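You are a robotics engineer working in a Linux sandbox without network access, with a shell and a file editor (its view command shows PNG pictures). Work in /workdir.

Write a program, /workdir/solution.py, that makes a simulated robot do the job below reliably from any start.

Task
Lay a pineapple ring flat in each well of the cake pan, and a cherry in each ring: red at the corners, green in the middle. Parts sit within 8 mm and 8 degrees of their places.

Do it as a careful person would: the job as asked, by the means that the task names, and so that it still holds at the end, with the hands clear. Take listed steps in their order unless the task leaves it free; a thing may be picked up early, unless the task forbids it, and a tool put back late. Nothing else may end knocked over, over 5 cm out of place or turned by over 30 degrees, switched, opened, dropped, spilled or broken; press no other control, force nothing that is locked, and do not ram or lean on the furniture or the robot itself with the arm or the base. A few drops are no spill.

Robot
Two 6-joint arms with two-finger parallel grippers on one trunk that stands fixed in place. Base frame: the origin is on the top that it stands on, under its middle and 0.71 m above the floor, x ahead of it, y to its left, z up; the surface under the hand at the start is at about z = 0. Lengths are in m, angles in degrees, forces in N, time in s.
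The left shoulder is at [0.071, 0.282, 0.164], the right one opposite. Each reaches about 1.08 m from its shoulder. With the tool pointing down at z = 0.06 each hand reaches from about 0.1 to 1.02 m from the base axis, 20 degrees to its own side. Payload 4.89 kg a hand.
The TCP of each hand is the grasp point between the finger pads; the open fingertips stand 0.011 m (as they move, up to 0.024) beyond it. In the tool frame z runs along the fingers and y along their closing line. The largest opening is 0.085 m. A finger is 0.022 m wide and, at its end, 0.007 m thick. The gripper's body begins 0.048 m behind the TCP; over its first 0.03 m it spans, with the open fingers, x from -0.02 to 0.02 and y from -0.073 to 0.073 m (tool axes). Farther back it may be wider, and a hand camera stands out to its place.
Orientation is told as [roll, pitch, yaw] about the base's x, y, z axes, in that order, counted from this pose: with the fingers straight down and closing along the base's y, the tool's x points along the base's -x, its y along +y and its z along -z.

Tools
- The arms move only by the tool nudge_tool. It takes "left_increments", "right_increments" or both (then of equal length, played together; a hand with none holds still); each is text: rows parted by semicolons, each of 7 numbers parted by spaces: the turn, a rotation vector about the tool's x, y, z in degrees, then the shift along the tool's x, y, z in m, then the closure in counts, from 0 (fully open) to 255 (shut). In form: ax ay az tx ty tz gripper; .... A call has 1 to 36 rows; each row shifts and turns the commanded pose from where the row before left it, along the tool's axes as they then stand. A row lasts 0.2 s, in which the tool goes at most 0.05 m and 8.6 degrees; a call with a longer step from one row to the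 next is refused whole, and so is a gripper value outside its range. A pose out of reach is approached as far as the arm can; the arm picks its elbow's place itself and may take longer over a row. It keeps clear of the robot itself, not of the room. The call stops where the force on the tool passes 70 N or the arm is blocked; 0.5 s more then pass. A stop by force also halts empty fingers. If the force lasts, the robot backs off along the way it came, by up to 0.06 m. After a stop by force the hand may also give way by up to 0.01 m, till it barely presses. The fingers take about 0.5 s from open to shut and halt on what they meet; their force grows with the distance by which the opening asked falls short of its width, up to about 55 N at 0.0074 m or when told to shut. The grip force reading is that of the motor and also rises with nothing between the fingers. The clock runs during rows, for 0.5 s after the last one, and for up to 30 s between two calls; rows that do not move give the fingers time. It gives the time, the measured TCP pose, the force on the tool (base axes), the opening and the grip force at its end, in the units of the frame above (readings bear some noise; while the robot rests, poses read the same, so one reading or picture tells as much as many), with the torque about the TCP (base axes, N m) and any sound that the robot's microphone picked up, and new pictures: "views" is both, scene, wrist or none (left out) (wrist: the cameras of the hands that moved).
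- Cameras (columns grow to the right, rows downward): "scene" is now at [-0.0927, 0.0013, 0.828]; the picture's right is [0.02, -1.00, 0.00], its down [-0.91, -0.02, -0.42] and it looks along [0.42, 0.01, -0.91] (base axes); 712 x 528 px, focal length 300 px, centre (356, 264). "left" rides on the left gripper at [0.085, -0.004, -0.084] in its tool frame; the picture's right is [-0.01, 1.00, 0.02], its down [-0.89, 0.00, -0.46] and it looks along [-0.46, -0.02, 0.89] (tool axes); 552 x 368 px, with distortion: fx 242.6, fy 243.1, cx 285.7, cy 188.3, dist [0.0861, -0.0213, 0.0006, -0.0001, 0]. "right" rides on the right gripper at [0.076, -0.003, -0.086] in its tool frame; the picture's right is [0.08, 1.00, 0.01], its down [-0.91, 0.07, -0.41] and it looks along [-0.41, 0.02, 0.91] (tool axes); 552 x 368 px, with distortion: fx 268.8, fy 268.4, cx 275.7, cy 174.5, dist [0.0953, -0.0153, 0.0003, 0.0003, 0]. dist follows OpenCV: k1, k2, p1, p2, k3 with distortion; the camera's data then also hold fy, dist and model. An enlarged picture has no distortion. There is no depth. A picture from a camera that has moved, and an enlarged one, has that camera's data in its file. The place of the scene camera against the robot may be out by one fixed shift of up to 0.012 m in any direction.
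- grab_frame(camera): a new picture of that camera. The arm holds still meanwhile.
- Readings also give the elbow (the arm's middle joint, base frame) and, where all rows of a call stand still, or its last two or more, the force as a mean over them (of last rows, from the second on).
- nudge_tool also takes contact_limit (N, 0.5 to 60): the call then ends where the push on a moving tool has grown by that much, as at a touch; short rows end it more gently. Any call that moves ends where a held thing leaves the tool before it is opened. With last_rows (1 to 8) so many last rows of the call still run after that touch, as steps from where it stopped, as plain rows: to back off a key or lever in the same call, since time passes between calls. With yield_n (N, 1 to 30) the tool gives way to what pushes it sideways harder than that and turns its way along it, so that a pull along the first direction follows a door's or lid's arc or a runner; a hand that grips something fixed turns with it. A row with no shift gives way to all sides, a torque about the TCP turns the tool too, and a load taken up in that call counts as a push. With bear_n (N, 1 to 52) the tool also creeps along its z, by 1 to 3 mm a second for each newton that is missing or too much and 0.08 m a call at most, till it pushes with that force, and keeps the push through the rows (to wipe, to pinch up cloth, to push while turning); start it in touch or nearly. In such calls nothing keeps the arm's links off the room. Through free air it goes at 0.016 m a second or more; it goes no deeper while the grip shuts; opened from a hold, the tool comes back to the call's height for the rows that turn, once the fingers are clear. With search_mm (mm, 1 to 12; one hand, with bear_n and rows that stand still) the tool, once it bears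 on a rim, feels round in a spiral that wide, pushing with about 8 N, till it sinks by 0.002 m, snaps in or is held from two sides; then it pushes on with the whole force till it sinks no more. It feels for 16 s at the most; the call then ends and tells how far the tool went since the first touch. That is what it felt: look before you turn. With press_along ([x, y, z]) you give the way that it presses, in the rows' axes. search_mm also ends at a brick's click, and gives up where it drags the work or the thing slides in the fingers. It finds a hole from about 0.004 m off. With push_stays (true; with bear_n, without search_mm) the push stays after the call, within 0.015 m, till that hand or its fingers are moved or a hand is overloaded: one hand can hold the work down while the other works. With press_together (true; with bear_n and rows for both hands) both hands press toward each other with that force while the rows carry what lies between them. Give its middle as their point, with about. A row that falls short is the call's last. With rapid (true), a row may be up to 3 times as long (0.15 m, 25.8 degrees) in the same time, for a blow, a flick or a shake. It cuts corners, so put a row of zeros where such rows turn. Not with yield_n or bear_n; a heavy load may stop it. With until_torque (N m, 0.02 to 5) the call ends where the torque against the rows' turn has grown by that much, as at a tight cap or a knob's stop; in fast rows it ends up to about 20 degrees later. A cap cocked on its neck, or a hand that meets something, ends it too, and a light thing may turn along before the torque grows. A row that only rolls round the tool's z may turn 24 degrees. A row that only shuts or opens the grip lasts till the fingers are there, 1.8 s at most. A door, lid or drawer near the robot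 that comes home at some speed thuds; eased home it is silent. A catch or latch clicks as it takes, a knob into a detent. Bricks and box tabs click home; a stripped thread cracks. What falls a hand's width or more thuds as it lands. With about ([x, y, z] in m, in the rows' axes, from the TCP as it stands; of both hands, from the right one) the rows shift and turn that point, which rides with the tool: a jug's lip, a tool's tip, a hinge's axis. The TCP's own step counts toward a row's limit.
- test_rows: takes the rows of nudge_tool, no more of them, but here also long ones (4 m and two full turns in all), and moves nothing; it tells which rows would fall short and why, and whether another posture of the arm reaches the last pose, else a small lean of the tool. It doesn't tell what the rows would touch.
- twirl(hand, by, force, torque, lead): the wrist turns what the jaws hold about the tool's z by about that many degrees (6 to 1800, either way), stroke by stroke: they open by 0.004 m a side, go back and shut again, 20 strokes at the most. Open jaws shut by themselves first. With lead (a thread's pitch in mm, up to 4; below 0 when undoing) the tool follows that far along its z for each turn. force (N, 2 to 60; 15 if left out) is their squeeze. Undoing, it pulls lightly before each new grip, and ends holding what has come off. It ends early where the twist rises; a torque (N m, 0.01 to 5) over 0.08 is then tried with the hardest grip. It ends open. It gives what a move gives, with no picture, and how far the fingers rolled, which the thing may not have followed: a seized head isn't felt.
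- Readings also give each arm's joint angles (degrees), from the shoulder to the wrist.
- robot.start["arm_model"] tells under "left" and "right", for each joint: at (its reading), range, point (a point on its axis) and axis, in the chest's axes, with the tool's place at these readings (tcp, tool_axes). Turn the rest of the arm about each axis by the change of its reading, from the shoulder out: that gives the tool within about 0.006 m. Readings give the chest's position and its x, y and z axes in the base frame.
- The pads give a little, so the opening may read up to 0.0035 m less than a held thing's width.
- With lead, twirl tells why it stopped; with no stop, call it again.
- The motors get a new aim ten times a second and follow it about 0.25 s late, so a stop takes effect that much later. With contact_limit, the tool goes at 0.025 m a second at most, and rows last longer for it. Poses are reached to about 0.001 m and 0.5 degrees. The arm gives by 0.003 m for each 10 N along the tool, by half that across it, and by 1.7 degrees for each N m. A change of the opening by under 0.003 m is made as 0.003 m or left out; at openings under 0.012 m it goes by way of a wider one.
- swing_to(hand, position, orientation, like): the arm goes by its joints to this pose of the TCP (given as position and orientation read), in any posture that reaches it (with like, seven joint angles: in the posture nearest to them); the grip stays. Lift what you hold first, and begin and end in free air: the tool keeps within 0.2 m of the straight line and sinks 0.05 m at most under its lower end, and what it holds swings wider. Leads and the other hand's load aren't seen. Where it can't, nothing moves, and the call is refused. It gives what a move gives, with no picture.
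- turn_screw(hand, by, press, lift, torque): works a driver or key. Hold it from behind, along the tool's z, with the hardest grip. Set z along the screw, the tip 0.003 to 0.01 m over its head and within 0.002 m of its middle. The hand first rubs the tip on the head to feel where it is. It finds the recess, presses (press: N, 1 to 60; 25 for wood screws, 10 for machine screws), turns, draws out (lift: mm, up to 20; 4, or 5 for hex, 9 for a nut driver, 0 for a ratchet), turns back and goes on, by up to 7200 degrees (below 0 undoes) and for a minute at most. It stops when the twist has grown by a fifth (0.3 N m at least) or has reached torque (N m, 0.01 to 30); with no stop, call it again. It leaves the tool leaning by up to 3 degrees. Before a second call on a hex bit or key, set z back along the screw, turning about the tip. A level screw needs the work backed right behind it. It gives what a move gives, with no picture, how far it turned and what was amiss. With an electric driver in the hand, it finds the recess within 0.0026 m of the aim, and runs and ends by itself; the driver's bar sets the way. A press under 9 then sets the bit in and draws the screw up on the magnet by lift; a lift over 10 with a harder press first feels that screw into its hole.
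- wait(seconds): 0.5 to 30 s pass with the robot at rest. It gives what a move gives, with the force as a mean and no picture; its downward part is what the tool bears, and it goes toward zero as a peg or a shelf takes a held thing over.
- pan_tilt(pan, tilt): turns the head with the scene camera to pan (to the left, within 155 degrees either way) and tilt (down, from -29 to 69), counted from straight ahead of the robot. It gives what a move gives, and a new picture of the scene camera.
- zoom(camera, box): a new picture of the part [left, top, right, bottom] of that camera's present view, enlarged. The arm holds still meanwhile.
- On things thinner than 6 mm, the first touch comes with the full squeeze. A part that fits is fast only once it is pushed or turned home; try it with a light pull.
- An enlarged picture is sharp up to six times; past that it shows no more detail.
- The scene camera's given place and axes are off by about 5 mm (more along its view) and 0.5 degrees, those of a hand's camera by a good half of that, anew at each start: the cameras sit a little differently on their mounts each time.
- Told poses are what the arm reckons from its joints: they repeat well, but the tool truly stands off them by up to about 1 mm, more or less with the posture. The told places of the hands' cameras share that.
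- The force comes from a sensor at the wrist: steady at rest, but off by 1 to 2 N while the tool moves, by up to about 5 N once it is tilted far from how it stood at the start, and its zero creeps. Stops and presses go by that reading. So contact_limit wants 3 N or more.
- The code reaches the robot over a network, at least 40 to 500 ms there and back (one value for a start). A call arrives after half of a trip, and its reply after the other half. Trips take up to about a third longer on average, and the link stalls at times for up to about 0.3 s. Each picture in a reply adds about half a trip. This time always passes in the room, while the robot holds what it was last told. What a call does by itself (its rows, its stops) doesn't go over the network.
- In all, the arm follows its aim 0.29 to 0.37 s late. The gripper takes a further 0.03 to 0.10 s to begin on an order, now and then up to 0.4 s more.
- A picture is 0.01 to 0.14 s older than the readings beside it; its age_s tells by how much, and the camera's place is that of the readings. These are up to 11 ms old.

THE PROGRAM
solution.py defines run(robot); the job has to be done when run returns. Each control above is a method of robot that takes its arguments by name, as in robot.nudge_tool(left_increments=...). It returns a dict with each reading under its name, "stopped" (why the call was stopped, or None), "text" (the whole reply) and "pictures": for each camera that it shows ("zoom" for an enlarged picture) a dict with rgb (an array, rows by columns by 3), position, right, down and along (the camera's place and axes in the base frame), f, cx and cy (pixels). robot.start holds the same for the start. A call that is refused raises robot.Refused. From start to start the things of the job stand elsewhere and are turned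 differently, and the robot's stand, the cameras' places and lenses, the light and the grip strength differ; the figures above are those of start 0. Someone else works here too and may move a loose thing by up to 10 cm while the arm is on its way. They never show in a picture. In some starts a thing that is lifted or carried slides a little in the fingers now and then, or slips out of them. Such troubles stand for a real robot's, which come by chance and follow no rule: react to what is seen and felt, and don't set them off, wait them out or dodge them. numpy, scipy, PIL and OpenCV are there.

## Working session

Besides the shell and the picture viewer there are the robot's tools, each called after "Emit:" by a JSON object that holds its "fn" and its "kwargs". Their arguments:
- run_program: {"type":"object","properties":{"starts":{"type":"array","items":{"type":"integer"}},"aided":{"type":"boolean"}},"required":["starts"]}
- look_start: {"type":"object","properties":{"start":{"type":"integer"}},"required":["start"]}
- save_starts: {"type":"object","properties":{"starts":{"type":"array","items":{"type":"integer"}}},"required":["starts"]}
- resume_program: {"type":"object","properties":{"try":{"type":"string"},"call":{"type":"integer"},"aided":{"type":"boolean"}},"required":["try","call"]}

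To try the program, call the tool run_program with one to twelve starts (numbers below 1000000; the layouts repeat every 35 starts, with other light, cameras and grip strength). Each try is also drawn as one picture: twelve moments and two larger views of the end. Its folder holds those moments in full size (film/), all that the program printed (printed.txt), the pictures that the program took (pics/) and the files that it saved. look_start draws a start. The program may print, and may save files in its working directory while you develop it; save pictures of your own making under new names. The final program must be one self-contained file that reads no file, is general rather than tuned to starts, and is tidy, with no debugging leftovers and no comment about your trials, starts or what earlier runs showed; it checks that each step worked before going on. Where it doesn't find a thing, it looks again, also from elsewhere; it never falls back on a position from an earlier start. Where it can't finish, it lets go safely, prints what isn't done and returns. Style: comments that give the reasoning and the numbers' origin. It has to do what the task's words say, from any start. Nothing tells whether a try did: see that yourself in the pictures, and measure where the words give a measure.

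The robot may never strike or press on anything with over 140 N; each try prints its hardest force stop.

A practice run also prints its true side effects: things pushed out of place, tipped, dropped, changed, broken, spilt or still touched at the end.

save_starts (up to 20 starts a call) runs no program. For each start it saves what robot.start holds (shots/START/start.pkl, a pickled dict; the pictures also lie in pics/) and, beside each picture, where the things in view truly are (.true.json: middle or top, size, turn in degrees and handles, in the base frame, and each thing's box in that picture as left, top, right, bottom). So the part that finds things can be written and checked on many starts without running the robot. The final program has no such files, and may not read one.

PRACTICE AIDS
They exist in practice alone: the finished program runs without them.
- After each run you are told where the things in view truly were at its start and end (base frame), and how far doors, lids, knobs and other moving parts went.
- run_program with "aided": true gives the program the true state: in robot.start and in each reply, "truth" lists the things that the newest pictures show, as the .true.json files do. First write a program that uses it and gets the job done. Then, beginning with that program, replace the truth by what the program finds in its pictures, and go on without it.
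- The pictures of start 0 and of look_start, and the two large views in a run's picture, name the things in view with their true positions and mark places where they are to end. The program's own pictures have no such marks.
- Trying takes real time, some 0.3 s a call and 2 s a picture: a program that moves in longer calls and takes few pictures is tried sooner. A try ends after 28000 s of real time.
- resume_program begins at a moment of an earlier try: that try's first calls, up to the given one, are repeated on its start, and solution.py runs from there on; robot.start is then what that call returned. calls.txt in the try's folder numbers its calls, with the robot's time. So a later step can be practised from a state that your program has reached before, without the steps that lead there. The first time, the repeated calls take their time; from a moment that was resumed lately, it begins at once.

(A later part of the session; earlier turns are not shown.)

Emit:
{"fn": "run_program", "kwargs": {"starts": [1,4,5,6,8,10], "aided": true}}

```text
start 1: the program crashed; ended at 1503 s after 526 calls; force stops 0; side effects: none; picture: runs/018_start1/film.png
truly, at the start (base frame, m): grey cake pan middle [0.325, -0.023, 0.01], turned -80.0 degrees; pineapple ring middle [0.172, 0.297, 0.004], turned 99.0 degrees; pineapple ring middle [0.185, 0.209, 0.004], turned 146.0 degrees; pineapple ring middle [0.256, 0.31, 0.004], turned -167.0 degrees; pineapple ring middle [0.269, 0.221, 0.004], turned -120.0 degrees; pineapple ring middle [0.34, 0.322, 0.004], turned -73.0 degrees; pineapple ring middle [0.353, 0.234, 0.004], turned -26.0 degrees; red cherry middle [0.25, -0.291, 0.007], turned 54.0 degrees; green cherry middle [0.329, -0.337, 0.007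], turned -134.0 degrees; red cherry middle [0.271, -0.339, 0.007], turned -52.0 degrees; red cherry middle [0.378, -0.265, 0.007], turned -70.0 degrees; green cherry middle [0.384, -0.317, 0.007], turned 79.0 degrees; red cherry middle [0.284, -0.276, 0.007], turned 175.0 degrees; lid middle [0.494, 0.284, 0.084], turned 177.0 degrees; lid middle [0.505, -0.463, 0.1], turned 133.0 degrees; spice jar middle [0.494, 0.284, 0.042], turned 177.0 degrees
truly, at the end (base frame, m): grey cake pan middle [0.325, -0.024, 0.01], turned -80.0 degrees; pineapple ring middle [0.261, 0.064, 0.004], turned 97.0 degrees; pineapple ring middle [0.374, -0.015, 0.004], turned 144.0 degrees; pineapple ring middle [0.354, 0.086, 0.004], turned -153.0 degrees; pineapple ring middle [0.294, -0.129, 0.004], turned -120.0 degrees; pineapple ring middle [0.277, -0.031, 0.004], turned -75.0 degrees; pineapple ring middle [0.392, -0.112, 0.004], turned -27.0 degrees; red cherry middle [0.261, 0.064, 0.007], turned 55.0 degrees; green cherry middle [0.308, -0.15, 0.02], turned -127.0 degrees; red cherry middle [0.392, -0.113, 0.007], turned 53.0 degrees; green cherry middle [0.375, -0.017, 0.008], turned 100.0 degrees; red cherry middle [0.353, 0.085, 0.007], turned 174.0 degrees
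Looking again: a pineapple ring is not where it was
Looking again: a pineapple ring slipped out
Looking again: a pineapple ring slipped out
Looking again: a pineapple ring slipped out
Looking again: a pineapple ring slipped out
Looking again: a pineapple ring slipped out
Looking again: a red cherry slipped out
Looking again: a red cherry is missing
Looking again: a red cherry is missing
Looking again: a red cherry is missing
Looking again: a green cherry slipped out
Looking again: a red cherry is out of reach
Looking again: a red cherry is not where it was
Traceback (most recent call last):
  File "solution.py", line 1262, in run
    job.work(patient=idle_rounds < 2)
    ~~~~~~~~^^^^^^^^^^^^^^^^^^^^^^^^^
  File "solution.py", line 1228, in work
    self.take(part, grasp)
    ~~~~~~~~~^^^^^^^^^^^^^
  File "solution.py", line 1125, in take
    seen = self.find_again(on_tray if abs(part.foot - on_tray.foot) < 0.004 and part.tilt < 8 else part, views[0])
  File "solution.py", line 1321, in new
    try: r=old(s,*a,**k)
           ~~~^^^^^^^^^^
  File "solution.py", line 1036, in find_again
    raise Trouble(f"a {NAMES[part.kind]} is not where it was")
<run_path>.Trouble: a red cherry is not where it was

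During handling of the above exception, another exception occurred:

Traceback (most recent call last):
  File "solution.py", line 1339, in run
    try: _run(R())
         ~~~~^^^^^
  File "solution.py", line 1270, in run
    job.withdraw()
    ~~~~~~~~~~~~^^
  File "solution.py", line 1247, in withdraw
    self.park(arm)
    ~~~~~~~~~^^^^^
  File "solution.py", line 1055, in park
    self.go(arm, mirrored(PARKED, arm), opening=WIDEST)
    ~~~~~~~^^^^^^^^^^^^^^^^^^^^^^^^^^^^^^^^^^^^^^^^^^^^
  File "solution.py", line 1051, in go
    arm.follow(self.way_to(arm, goal), **options)
    ~~~~~~~~~~^^^^^^^^^^^^^^^^^^^^^^^^^^^^^^^^^^^
  File "solution.py", line 144, in follow
    raise Trouble(stopped)
<run_path>.Trouble: the left arm fell short

start 4: the program ran to its end; ended at 1710 s after 533 calls; force stops 0; side effects: none; picture: runs/018_start4/film.png
truly, at the start (base frame, m): grey cake pan middle [0.281, 0.029, 0.012], turned -93.0 degrees; pineapple ring middle [0.199, 0.371, 0.006], turned 86.0 degrees; pineapple ring middle [0.192, 0.285, 0.006], turned 133.0 degrees; pineapple ring middle [0.283, 0.364, 0.006], turned 180.0 degrees; pineapple ring middle [0.276, 0.278, 0.006], turned -133.0 degrees; pineapple ring middle [0.367, 0.358, 0.006], turned -86.0 degrees; pineapple ring middle [0.36, 0.272, 0.006], turned -39.0 degrees; red cherry middle [0.281, -0.329, 0.009], turned -60.0 degrees; green cherry middle [0.221, -0.3, 0.009], turned -66.0 degrees; red cherry middle [0.358, -0.279, 0.009], turned -53.0 degrees; red cherry middle [0.245, -0.346, 0.009], turned -29.0 degrees; green cherry middle [0.263, -0.295, 0.009], turned 63.0 degrees; red cherry middle [0.343, -0.358, 0.009], turned 5.0 degrees; cake leaflet middle [0.542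, -0.083, 0.12], turned -92.0 degrees; large steel tray middle [0.279, 0.321, 0.0], turned -94.0 degrees; small steel tray middle [0.294, -0.317, 0.0], turned -81.0 degrees
truly, at the end (base frame, m): grey cake pan middle [0.275, 0.032, 0.012], turned -85.0 degrees; pineapple ring middle [0.212, 0.165, 0.034], turned 95.0 degrees; pineapple ring middle [0.24, -0.058, 0.006], turned 141.0 degrees; pineapple ring middle [0.227, 0.025, 0.006], turned 92.0 degrees; pineapple ring middle [0.325, -0.048, 0.006], turned -124.0 degrees; pineapple ring middle [0.261, 0.147, 0.034], turned -85.0 degrees; pineapple ring middle [0.323, 0.038, 0.006], turned 124.0 degrees; red cherry middle [0.281, -0.329, 0.009], turned -60.0 degrees; green cherry middle [0.221, -0.3, 0.009], turned -66.0 degrees; red cherry middle [0.358, -0.279, 0.009], turned -53.0 degrees; red cherry middle [0.245, -0.346, 0.009], turned -29.0 degrees; green cherry middle [0.263, -0.295, 0.009], turned 63.0 degrees; red cherry middle [0.343, -0.358, 0.009], turned 5.0 degrees
Looking again: a pineapple ring slipped out
Looking again: a pineapple ring slipped out
Looking again: a pineapple ring slipped out
Looking again: a pineapple ring slipped out
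Looking again: a pineapple ring is out of reach
Looking again: a pineapple ring is out of reach
Looking again: a pineapple ring slipped out
Looking again: a pineapple ring slipped out
Looking again: a pineapple ring slipped out
Looking again: the fingers found no pineapple ring
Looking again: the fingers found no pineapple ring
Looking again: the fingers found no pineapple ring
Looking again: the fingers found no pineapple ring
Looking again: a pineapple ring is not where it was
Looking again: a pineapple ring is out of reach
Looking again: a pineapple ring is not where it was
Not in place: 2 x pineapple ring, 4 x red cherry, 2 x green cherry

start 5: the program ran to its end; ended at 1683 s after 607 calls; force stops 0; side effects: none; picture: runs/018_start5/film.png
truly, at the start (base frame, m): grey cake pan middle [0.315, -0.008, 0.007], turned -129.0 degrees; pineapple ring middle [0.202, 0.338, 0.002], turned 93.0 degrees; pineapple ring middle [0.207, 0.246, 0.002], turned 140.0 degrees; pineapple ring middle [0.295, 0.343, 0.002], turned -173.0 degrees; pineapple ring middle [0.301, 0.252, 0.002], turned -126.0 degrees; pineapple ring middle [0.389, 0.348, 0.002], turned -79.0 degrees; pineapple ring middle [0.394, 0.257, 0.002], turned -32.0 degrees; green cherry middle [0.196, -0.275, 0.005], turned -179.0 degrees; lid middle [0.558, 0.422, 0.08], turned -41.0 degrees; stoneware crock middle [0.434, -0.281, 0.044], turned 27.0 degrees; spice jar middle [0.558, 0.422, 0.039], turned -41.0 degrees; cake leaflet middle [0.585, 0.031, 0.115], turned -90.0 degrees; small steel tray middle [0.269, -0.297, -0.004], turned -77.0 degrees; large steel tray middle [0.298, 0.297, -0.004], turned -87.0 degrees
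truly, at the end (base frame, m): grey cake pan middle [0.312, -0.019, 0.007], turned -127.0 degrees; pineapple ring middle [0.276, 0.008, 0.002], turned 89.0 degrees; pineapple ring middle [0.401, 0.025, 0.002], turned 136.0 degrees; pineapple ring middle [0.313, 0.143, -0.001], turned 174.0 degrees; pineapple ring middle [0.294, -0.115, 0.002], turned -124.0 degrees; pineapple ring middle [0.345, -0.042, 0.002], turned -89.0 degrees; pineapple ring middle [0.223, -0.062, 0.002], turned -31.0 degrees; green cherry middle [0.196, -0.275, 0.005], turned -179.0 degrees; red cherry middle [0.345, -0.043, 0.006], turned 82.0 degrees; red cherry middle [0.324, -0.329, 0.005], turned 179.0 degrees; green cherry middle [0.32, -0.257, 0.005], turned 92.0 degrees
truly, parts that move: microwave start button slides from 0 (shut) to 2 (open) mm: -0 at the start, -0 to -0 on the way, -0 at the end; microwave stop button slides from 0 (shut) to 2 (open) mm: -0 at the start, -0 to -0 on the way, -0 at the end; microwave time dial turns from 0 (shut) to 330 (open) degrees: 0 at the start, 0 to 0 on the way, 0 at the end
Looking again: a pineapple ring slipped out
Looking again: a pineapple ring is not where it was
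Looking again: a pineapple ring is not where it was
Looking again: a pineapple ring slipped out
Looking again: a pineapple ring is not where it was
Looking again: a pineapple ring slipped out
Looking again: a pineapple ring is missing
Looking again: a pineapple ring is missing
Looking again: a pineapple ring is not where it was
Looking again: a pineapple ring is missing
Looking again: a pineapple ring is missing
Looking again: a red cherry slipped out
Looking again: a pineapple ring is missing
Looking again: a pineapple ring is missing
Looking again: the fingers found no red cherry
Looking again: a pineapple ring is missing
Not in place: 1 x pineapple ring, 4 x red cherry, 2 x green cherry

start 6: the program ran to its end; ended at 1788 s after 515 calls; force stops 0; side effects: none; picture: runs/018_start6/film.png
truly, at the start (base frame, m): grey cake pan middle [0.311, -0.036, 0.011], turned 137.0 degrees; pineapple ring middle [0.246, 0.328, 0.006], turned 96.0 degrees; pineapple ring middle [0.255, 0.237, 0.006], turned 143.0 degrees; pineapple ring middle [0.339, 0.337, 0.006], turned -170.0 degrees; pineapple ring middle [0.348, 0.246, 0.006], turned -123.0 degrees; pineapple ring middle [0.432, 0.346, 0.006], turned -76.0 degrees; pineapple ring middle [0.44, 0.255, 0.006], turned -29.0 degrees; green cherry middle [0.3, -0.341, 0.009], turned -122.0 degrees; red cherry middle [0.289, -0.379, 0.009], turned 166.0 degrees; red cherry middle [0.227, -0.37, 0.009], turned 10.0 degrees; red cherry middle [0.265, -0.32, 0.009], turned -72.0 degrees; lid middle [0.599, -0.392, 0.108], turned 51.0 degrees; lid middle [0.424, -0.398, 0.108], turned 24.0 degrees; tea tin middle [0.599, -0.392, 0.056], turned 51.0 degrees; tea tin middle [0.424, -0.398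, 0.056], turned 24.0 degrees; cake leaflet middle [0.611, -0.025, 0.125], turned -93.0 degrees
truly, at the end (base frame, m): grey cake pan middle [0.31, -0.036, 0.011], turned 138.0 degrees; pineapple ring middle [0.351, -0.139, 0.006], turned 96.0 degrees; pineapple ring middle [0.274, 0.063, 0.006], turned 141.0 degrees; pineapple ring middle [0.277, -0.073, 0.006], turned -169.0 degrees; pineapple ring middle [0.204, -0.007, 0.006], turned -118.0 degrees; pineapple ring middle [0.418, -0.066, 0.006], turned -68.0 degrees; pineapple ring middle [0.262, 0.065, 0.018], turned 0.0 degrees; red cherry middle [0.183, -0.323, 0.009], turned -39.0 degrees; green cherry middle [0.3, -0.341, 0.009], turned -122.0 degrees; red cherry middle [0.289, -0.379, 0.009], turned 166.0 degrees; red cherry middle [0.227, -0.37, 0.009], turned 10.0 degrees; green cherry middle [0.171, -0.388, 0.009], turned -61.0 degrees; red cherry middle [0.265, -0.32, 0.009], turned -72.0 degrees
Looking again: a pineapple ring slipped out
Looking again: a pineapple ring slipped out
Looking again: a pineapple ring slipped out
Looking again: a pineapple ring slipped out
Looking again: a pineapple ring slipped out
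Looking again: a pineapple ring slipped out
Looking again: a pineapple ring is not where it was
Looking again: a pineapple ring is missing
Looking again: a pineapple ring is not where it was
Looking again: a pineapple ring is missing
Looking again: a pineapple ring is missing
Looking again: a pineapple ring is missing
Looking again: a pineapple ring is missing
Looking again: a pineapple ring is missing
Looking again: a pineapple ring is missing
Looking again: a pineapple ring is missing
Not in place: 2 x pineapple ring, 4 x red cherry, 2 x green cherry

start 8: the program crashed; ended at 1441 s after 509 calls; force stops 0; side effects: cake ring4 was dropped, not set down; picture: runs/018_start8/film.png
truly, at the start (base frame, m): grey cake pan middle [0.271, -0.123, 0.008], turned -98.0 degrees; pineapple ring middle [0.216, 0.276, 0.003], turned 68.0 degrees; pineapple ring middle [0.181, 0.192, 0.003], turned 115.0 degrees; pineapple ring middle [0.295, 0.243, 0.003], turned 162.0 degrees; pineapple ring middle [0.26, 0.159, 0.003], turned -151.0 degrees; pineapple ring middle [0.374, 0.21, 0.003], turned -104.0 degrees; pineapple ring middle [0.339, 0.127, 0.003], turned -57.0 degrees; red cherry middle [0.286, -0.39, 0.006], turned -110.0 degrees; green cherry middle [0.318, -0.453, 0.006], turned -170.0 degrees; red cherry middle [0.282, -0.444, 0.006], turned 19.0 degrees; red cherry middle [0.332, -0.394, 0.006], turned -33.0 degrees; green cherry middle [0.366, -0.471, 0.006], turned -58.0 degrees; red cherry middle [0.39, -0.416, 0.006], turned -31.0 degrees; lid middle [0.517, -0.493, 0.082], turned -81.0 degrees; spice jar middle [0.517, -0.493, 0.04], turned -81.0 degrees; cake leaflet middle [0.523, -0.053, 0.112], turned -95.0 degrees
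truly, at the end (base frame, m): grey cake pan middle [0.271, -0.123, 0.008], turned -98.0 degrees; pineapple ring middle [0.219, -0.203, 0.003], turned 66.0 degrees; pineapple ring middle [0.305, -0.213, 0.003], turned 120.0 degrees; pineapple ring middle [0.225, -0.116, 0.003], turned 163.0 degrees; pineapple ring middle [0.241, -0.029, 0.003], turned -148.0 degrees; pineapple ring middle [0.239, -0.026, 0.015], turned -92.0 degrees; pineapple ring middle [0.324, -0.045, 0.003], turned -59.0 degrees; red cherry middle [0.24, -0.028, 0.006], turned -122.0 degrees; green cherry middle [0.226, -0.116, 0.006], turned -166.0 degrees; red cherry middle [0.306, -0.212, 0.006], turned 13.0 degrees; red cherry middle [0.323, -0.044, 0.006], turned -27.0 degrees; green cherry middle [0.366, -0.471, 0.006], turned -58.0 degrees; red cherry middle [0.217, -0.204, 0.006], turned -21.0 degrees
truly, parts that move: microwave start button slides from 0 (shut) to 2 (open) mm: -0 at the start, -0 to -0 on the way, -0 at the end
Looking again: a pineapple ring slipped out
Looking again: a pineapple ring slipped out
Looking again: a pineapple ring slipped out
Looking again: a pineapple ring slipped out
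Looking again: stopped in row 3 (right hand): the held thing left the tool; the commanded pose is now the measured one
Looking again: a pineapple ring slipped out
Looking again: a pineapple ring slipped out
Looking again: a pineapple ring slipped out
Looking again: a pineapple ring is missing
Looking again: a pineapple ring is missing
Looking again: a pineapple ring is missing
Looking again: the left arm fell short
Traceback (most recent call last):
  File "solution.py", line 1263, in run
    job.inspect_pan()
    ~~~~~~~~~~~~~~~^^
  File "solution.py", line 1321, in new
    try: r=old(s,*a,**k)
           ~~~^^^^^^^^^^
  File "solution.py", line 998, in inspect_pan
    views = self.look_over_pan(self.arms[int(self.pan.centre[1] > 0)], self.pan)
  File "solution.py", line 942, in look_over_pan
    self.go(arm, poses[np.argmin(self.room.cost(arm, poses) + 10 * apart(spots, pan.centre))], look=True)
    ~~~~~~~^^^^^^^^^^^^^^^^^^^^^^^^^^^^^^^^^^^^^^^^^^^^^^^^^^^^^^^^^^^^^^^^^^^^^^^^^^^^^^^^^^^^^^^^^^^^^^
  File "solution.py", line 1051, in go
    arm.follow(self.way_to(arm, goal), **options)
    ~~~~~~~~~~^^^^^^^^^^^^^^^^^^^^^^^^^^^^^^^^^^^
  File "solution.py", line 144, in follow
    raise Trouble(stopped)
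<run_path>.Trouble: the left arm fell short

During handling of the above exception, another exception occurred:

Traceback (most recent call last):
  File "solution.py", line 1339, in run
    try: _run(R())
         ~~~~^^^^^
  File "solution.py", line 1270, in run
    job.withdraw()
    ~~~~~~~~~~~~^^
  File "solution.py", line 1247, in withdraw
    self.park(arm)
    ~~~~~~~~~^^^^^
  File "solution.py", line 1055, in park
    self.go(arm, mirrored(PARKED, arm), opening=WIDEST)
    ~~~~~~~^^^^^^^^^^^^^^^^^^^^^^^^^^^^^^^^^^^^^^^^^^^^
  File "solution.py", line 1051, in go
    arm.follow(self.way_to(arm, goal), **options)
    ~~~~~~~~~~^^^^^^^^^^^^^^^^^^^^^^^^^^^^^^^^^^^
  File "solution.py", line 144, in follow
    raise Trouble(stopped)
<run_path>.Trouble: the left arm fell short

start 10: the program ran to its end; ended at 1496 s after 429 calls; force stops 0; side effects: none; picture: runs/018_start10/film.png
truly, at the start (base frame, m): grey cake pan middle [0.348, -0.052, 0.014], turned -73.0 degrees; pineapple ring middle [0.235, 0.336, 0.008], turned 95.0 degrees; pineapple ring middle [0.244, 0.231, 0.008], turned 142.0 degrees; pineapple ring middle [0.336, 0.345, 0.008], turned -171.0 degrees; pineapple ring middle [0.345, 0.24, 0.008], turned -124.0 degrees; pineapple ring middle [0.437, 0.353, 0.008], turned -77.0 degrees; pineapple ring middle [0.446, 0.249, 0.008], turned -30.0 degrees; red cherry middle [0.361, -0.296, 0.012], turned 68.0 degrees; green cherry middle [0.457, -0.377, 0.012], turned -2.0 degrees; red cherry middle [0.376, -0.359, 0.012], turned -11.0 degrees; red cherry middle [0.514, -0.289, 0.012], turned 7.0 degrees; green cherry middle [0.488, -0.36, 0.012], turned 21.0 degrees; red cherry middle [0.432, -0.294, 0.012],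 turned 1.0 degrees; lid middle [0.612, -0.45, 0.095], turned -139.0 degrees; spice jar middle [0.612, -0.45, 0.049], turned -139.0 degrees; tumbler middle [0.643, 0.319, 0.045], turned -80.0 degrees
truly, at the end (base frame, m): grey cake pan middle [0.294, -0.044, 0.014], turned -73.0 degrees; pineapple ring middle [0.205, 0.023, 0.024], turned 139.0 degrees; pineapple ring middle [0.367, -0.118, 0.008], turned 172.0 degrees; pineapple ring middle [0.244, 0.042, 0.028], turned 148.0 degrees; pineapple ring middle [0.277, -0.144, 0.009], turned -129.0 degrees; pineapple ring middle [0.249, -0.056, 0.008], turned -47.0 degrees; pineapple ring middle [0.337, -0.028, 0.008], turned -50.0 degrees; red cherry middle [0.361, -0.296, 0.012], turned 68.0 degrees; green cherry middle [0.457, -0.377, 0.012], turned -2.0 degrees; red cherry middle [0.376, -0.359, 0.012], turned -11.0 degrees; red cherry middle [0.514, -0.289, 0.012], turned 7.0 degrees; green cherry middle [0.488, -0.36, 0.012], turned 21.0 degrees; red cherry middle [0.432, -0.294, 0.012], turned 1.0 degrees
Looking again: a pineapple ring slipped out
Looking again: a pineapple ring slipped out
Looking again: a pineapple ring slipped out
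Looking again: a pineapple ring slipped out
Looking again: a pineapple ring is out of reach
Looking again: a pineapple ring is out of reach
Looking again: a pineapple ring is out of reach
Looking again: a pineapple ring is out of reach
Looking again: a pineapple ring is out of reach
Looking again: a pineapple ring is out of reach
Looking again: a pineapple ring slipped out
Looking again: a pineapple ring is not where it was
Looking again: a pineapple ring slipped out
Looking again: a pineapple ring is out of reach
Looking again: a pineapple ring is out of reach
Looking again: a pineapple ring is out of reach
Not in place: 2 x pineapple ring, 4 x red cherry, 2 x green cherry
```

```bash
cd /workdir/my; ls -la; cat build.sh; cat p1_motion.py
```

```text
total 10512
drwxr-xr-x 2 agent agent    4096 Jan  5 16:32 .
drwxr-xr-x 7 agent agent    4096 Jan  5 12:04 ..
-rw-r--r-- 1 agent agent  833678 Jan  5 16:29 a.png
-rw-r--r-- 1 agent agent 1843146 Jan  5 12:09 b.png
-rw-r--r-- 1 agent agent    1788 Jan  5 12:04 base.py
-rwxr-xr-x 1 agent agent     158 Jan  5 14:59 build.sh
-rw-r--r-- 1 agent agent    2757 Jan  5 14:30 cal.pkl
-rw-r--r-- 1 agent agent     931 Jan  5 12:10 cam.py
-rw-r--r-- 1 agent agent    1008 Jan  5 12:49 data.py
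-rwxr-xr-x 1 agent agent     365 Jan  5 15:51 ev.sh
-rw-r--r-- 1 agent agent     574 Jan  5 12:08 grid.py
-rw-r--r-- 1 agent agent    1985 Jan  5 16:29 lib.py
-rw-r--r-- 1 agent agent    1596 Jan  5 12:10 m1.py
-rw-r--r-- 1 agent agent    1262 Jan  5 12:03 ov.py
-rw-r--r-- 1 agent agent 2761414 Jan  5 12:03 ov0.png
-rw-r--r-- 1 agent agent 2688264 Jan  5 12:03 ov1.png
-rw-r--r-- 1 agent agent 2423555 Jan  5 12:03 ov2.png
-rw-r--r-- 1 agent agent    1171 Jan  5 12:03 ov2.py
-rw-r--r-- 1 agent agent    8437 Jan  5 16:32 p1_motion.py
-rw-r--r-- 1 agent agent   24142 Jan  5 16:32 p2_vision.py
-rw-r--r-- 1 agent agent   10956 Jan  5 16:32 p3_plan.py
-rw-r--r-- 1 agent agent   23925 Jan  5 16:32 p4_job.py
-rw-r--r-- 1 agent agent    1051 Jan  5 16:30 slides.py
-rw-r--r-- 1 agent agent     600 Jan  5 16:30 sum.py
-rw-r--r-- 1 agent agent    1234 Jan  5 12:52 t1.py
-rw-r--r-- 1 agent agent     469 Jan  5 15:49 t10.py
-rw-r--r-- 1 agent agent     741 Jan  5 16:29 t11.py
-rw-r--r-- 1 agent agent    2006 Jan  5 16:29 t12.py
-rw-r--r-- 1 agent agent    1385 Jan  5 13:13 t2.py
-rw-r--r-- 1 agent agent    1220 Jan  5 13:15 t3.py
-rw-r--r-- 1 agent agent    1053 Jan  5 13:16 t4.py
-rw-r--r-- 1 agent agent    1421 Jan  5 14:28 t5.py
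-rw-r--r-- 1 agent agent    1382 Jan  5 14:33 t6.py
-rw-r--r-- 1 agent agent     673 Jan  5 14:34 t7.py
-rw-r--r-- 1 agent agent    1669 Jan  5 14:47 t8.py
-rw-r--r-- 1 agent agent     601 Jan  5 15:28 t9.py
-rw-r--r-- 1 agent agent     642 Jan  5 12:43 top.py
-rw-r--r-- 1 agent agent    5405 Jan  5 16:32 zz_debug.py
-rw-r--r-- 1 agent agent      24 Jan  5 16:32 zz_drop.py
#!/bin/sh
cd /workdir/my; cat p[0-9]_*.py "$@" > ../solution.py; python3 -c "import ast;ast.parse(open('/workdir/solution.py').read())"; wc -l ../solution.py
"""Pineapple rings and cherries into the six wells of a cake pan.

Lengths are in m, angles in degrees, forces in N. A pose is (x, y, z, yaw, lean): the hand is turned
by yaw about the vertical and leans about its closing line, so that the pads always stay upright.
"""
import itertools
from collections import namedtuple

import cv2
import numpy as np
from scipy import ndimage
from scipy.optimize import least_squares
from scipy.spatial.transform import Rotation

UP = np.array([0.0, 0.0, 1.0])

# Links of an arm, from robot.start["arm_model"]: upper arm, forearm, the hand's sideways offset from
# the first axis, the link between the wrist's axes, and from the wrist's centre to the TCP.
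UPPER_ARM, FOREARM, SIDE_OFFSET, WRIST_LINK, HAND = 0.425, 0.392, 0.134, 0.100, 0.242
# The opening as read at 0 counts, and its change for each count.
WIDEST, PER_COUNT = 0.0852, 0.000334
PAD_HALF, PAD_THICK = 0.011, 0.007


class Trouble(Exception):
    """A step did not work; the job looks again and decides anew."""


class Slipped(Trouble):
    """The part is no longer between the fingers."""


def frames(poses):
    """The tool's axes (as columns) for one pose or many."""
    turn = Rotation.from_euler("ZY", np.asarray(poses, float)[..., 3:5], degrees=True)
    return turn.as_matrix() * [-1, 1, -1]


def raised(pose, by):
    return np.asarray(pose, float) + [0, 0, by, 0, 0]


def tip_reach(opening):
    """How far the fingertips stand beyond the TCP: they swing on 57.5 mm links, 11 mm open, 24 mm shut."""
    return np.sqrt(0.0575 ** 2 - (opening / 2 - 0.0055) ** 2) - 0.033


def lowest_tip(pose, opening):
    """The height of the fingertips' lowest corner."""
    return pose[2] + (frames(pose) @ [-PAD_HALF, 0, tip_reach(opening)])[2]


def counts_for(opening):
    return int(np.clip(round((WIDEST - opening) / PER_COUNT), 0, 255))


def lost_hold(stopped):
    return bool(stopped) and "left the tool" in stopped


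class Arm:
    """One arm: its commanded pose and opening, its latest readings, and its moves."""

    def __init__(self, robot, name):
        self.robot, self.name, self.reply = robot, name, robot.start
        self.base = np.add(robot.start["arm_model"][name]["point"][0], robot.start["chest position"])
        self.side = np.sign(self.base[1])
        self.counts = 0
        self.mount_error = np.zeros(6)
        self.sugar_tint = 0.0  # how red an empty well looks to its camera
        self.tray_heights = []  # as its fingertips felt them
        self.pose = np.zeros(5)
        self.take_measured_pose()

    def read(self, what):
        return np.array(self.reply[f"{self.name}_{what}"], float)

    @property
    def opening(self):
        return WIDEST - PER_COUNT * self.counts

    def measured_axes(self):
        return Rotation.from_euler("xyz", self.read("orientation"), degrees=True).as_matrix() * [-1, 1, -1]

    def take_measured_pose(self):
        _, lean, yaw = self.read("orientation")
        yaw += 360 * round((self.pose[3] - yaw) / 360)
        self.pose = np.r_[self.read("position"), yaw, lean]
        self.axes = self.measured_axes()

    def rows(self, poses):
        """Text for nudge_tool that leads from the commanded pose through these poses."""
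        rows, position, axes = [], self.pose[:3], self.axes
        for pose in poses:
            turn = Rotation.from_matrix(axes.T @ frames(pose)).as_rotvec(degrees=True)
            shift = axes.T @ (pose[:3] - position)
            rows.append(" ".join(f"{v:.6f}" for v in (*turn, *shift)) + f" {self.counts}")
            position, axes = pose[:3], frames(pose)
        return "; ".join(rows)

    def steps(self, way, stride=0.04, turn=8.0, ease=(0.4,)):
        """Cut a way into rows, with a short one at each corner so that nothing is jerked."""
        poses, start = [], self.pose
        for end in np.asarray(way, float):
            change = end - start
            size = max(np.linalg.norm(change[:3]) / stride, np.linalg.norm(change[3:]) / turn)
            if size > 1e-3:
                shares = np.r_[ease, np.ones(int(np.ceil(size - 2 * sum(ease)))), ease]
                poses += [start + change * share for share in np.cumsum(shares) / shares.sum()]
            start = end
        return poses

    def note(self, reply, goal):
        """Keep track of the commanded pose, from which the next rows count. Returns why the call ended early."""
        self.reply = reply
        self.pose, self.axes = np.array(goal, float), frames(goal)
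        askew = np.degrees(Rotation.from_matrix(self.axes.T @ self.measured_axes()).magnitude())
        miss = np.linalg.norm(self.read("position") - self.pose[:3])
        # The arm settles within 1 mm and 0.5 degrees; a larger miss means that the command was cut short.
        if askew > 0.6:
            self.take_measured_pose()
        elif reply["stopped"] or miss > 0.001:
            self.pose[:3] = self.read("position")
        return reply["stopped"] or (f"the {self.name} arm fell short" if miss > 0.004 or askew > 3 else None)

    def move(self, way, stride=0.04, opening=None, look=False, **options):
        """Move along a way. Returns why it ended early, or None."""
        if opening is not None:
            self.counts = counts_for(opening)
        poses = self.steps(way, stride)
        # Rows at rest let the arm, which lags 0.37 s, settle before the picture.
        poses += [poses[-1] if poses else self.pose] * 2
        while poses:
            part, poses = poses[:36], poses[36:]
            views = "wrist" if look and not poses else "none"
            reply = self.robot.nudge_tool(**{f"{self.name}_increments": self.rows(part)}, views=views, **options)
            if stopped := self.note(reply, part[-1]):
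                return stopped
        return None

    def follow(self, way, **options):
        """Move along a way on which nothing should stop the arm."""
        if stopped := self.move(way, **options):
            raise Trouble(stopped)

    def touch_down(self, goal):
        """Go over a pose and slowly down to it. Returns the height at which the fingertips met something, or None."""
        for _ in range(4):
            stopped = self.move([np.r_[goal[:2], self.pose[2], goal[3:]], goal], stride=0.002, contact_limit=3)
            if not lost_hold(stopped):
                break
        return lowest_tip(np.r_[self.read("position"), goal[3:]], self.opening) if stopped else None

    def settle(self, goal):
        """Take up the last millimetre by which the arm stops beside a pose."""
        for _ in range(3):
            miss = goal[:2] - self.read("position")[:2]
            if np.linalg.norm(miss) > 0.0004:
                self.move([self.pose + [*miss * 0.7, 0, 0, 0]])

    def pinch(self, opening, run_up):
        """Close to this opening from one that is wider by run_up, as the jaws make no step under 3 mm.

        Returns the grip's reading.
        """
        self.counts = counts_for(opening)
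        rows = [f"0 0 0 0 0 0 {counts}" for counts in [counts_for(opening + run_up)] * 2 + [self.counts] * 2]
        self.reply = self.robot.nudge_tool(**{f"{self.name}_increments": "; ".join(rows)})
        if self.reply["stopped"]:
            self.move([])
        return float(self.read("grasp_force"))

    def can_follow(self, way):
        """Ask the robot whether the arm gets along this way without meeting itself."""
        poses = self.steps(way, stride=0.2, turn=60, ease=())[:36]
        if not poses:
            return True
        try:
            return "fall short" not in self.robot.test_rows(**{f"{self.name}_increments": self.rows(poses)})["text"]
        except self.robot.Refused:
            return False


def move_together(arms, ways, views="none"):
    """Both arms follow their ways in the same calls."""
    steps = [arm.steps(way) for arm, way in zip(arms, ways)]
    count = max(map(len, steps)) + 2
    steps = [poses + [np.array(way[-1], float)] * (count - len(poses)) for poses, way in zip(steps, ways)]
    for first in range(0, count, 36):
        parts = [poses[first:first + 36] for poses in steps]
        rows = {f"{arm.name}_increments": arm.rows(part) for arm, part in zip(arms, parts)}
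        reply = arms[0].robot.nudge_tool(**rows, views=views if first + 36 >= count else "none")
        for stopped in [arm.note(reply, part[-1]) for arm, part in zip(arms, parts)]:
            if stopped:
                raise Trouble(stopped)
```

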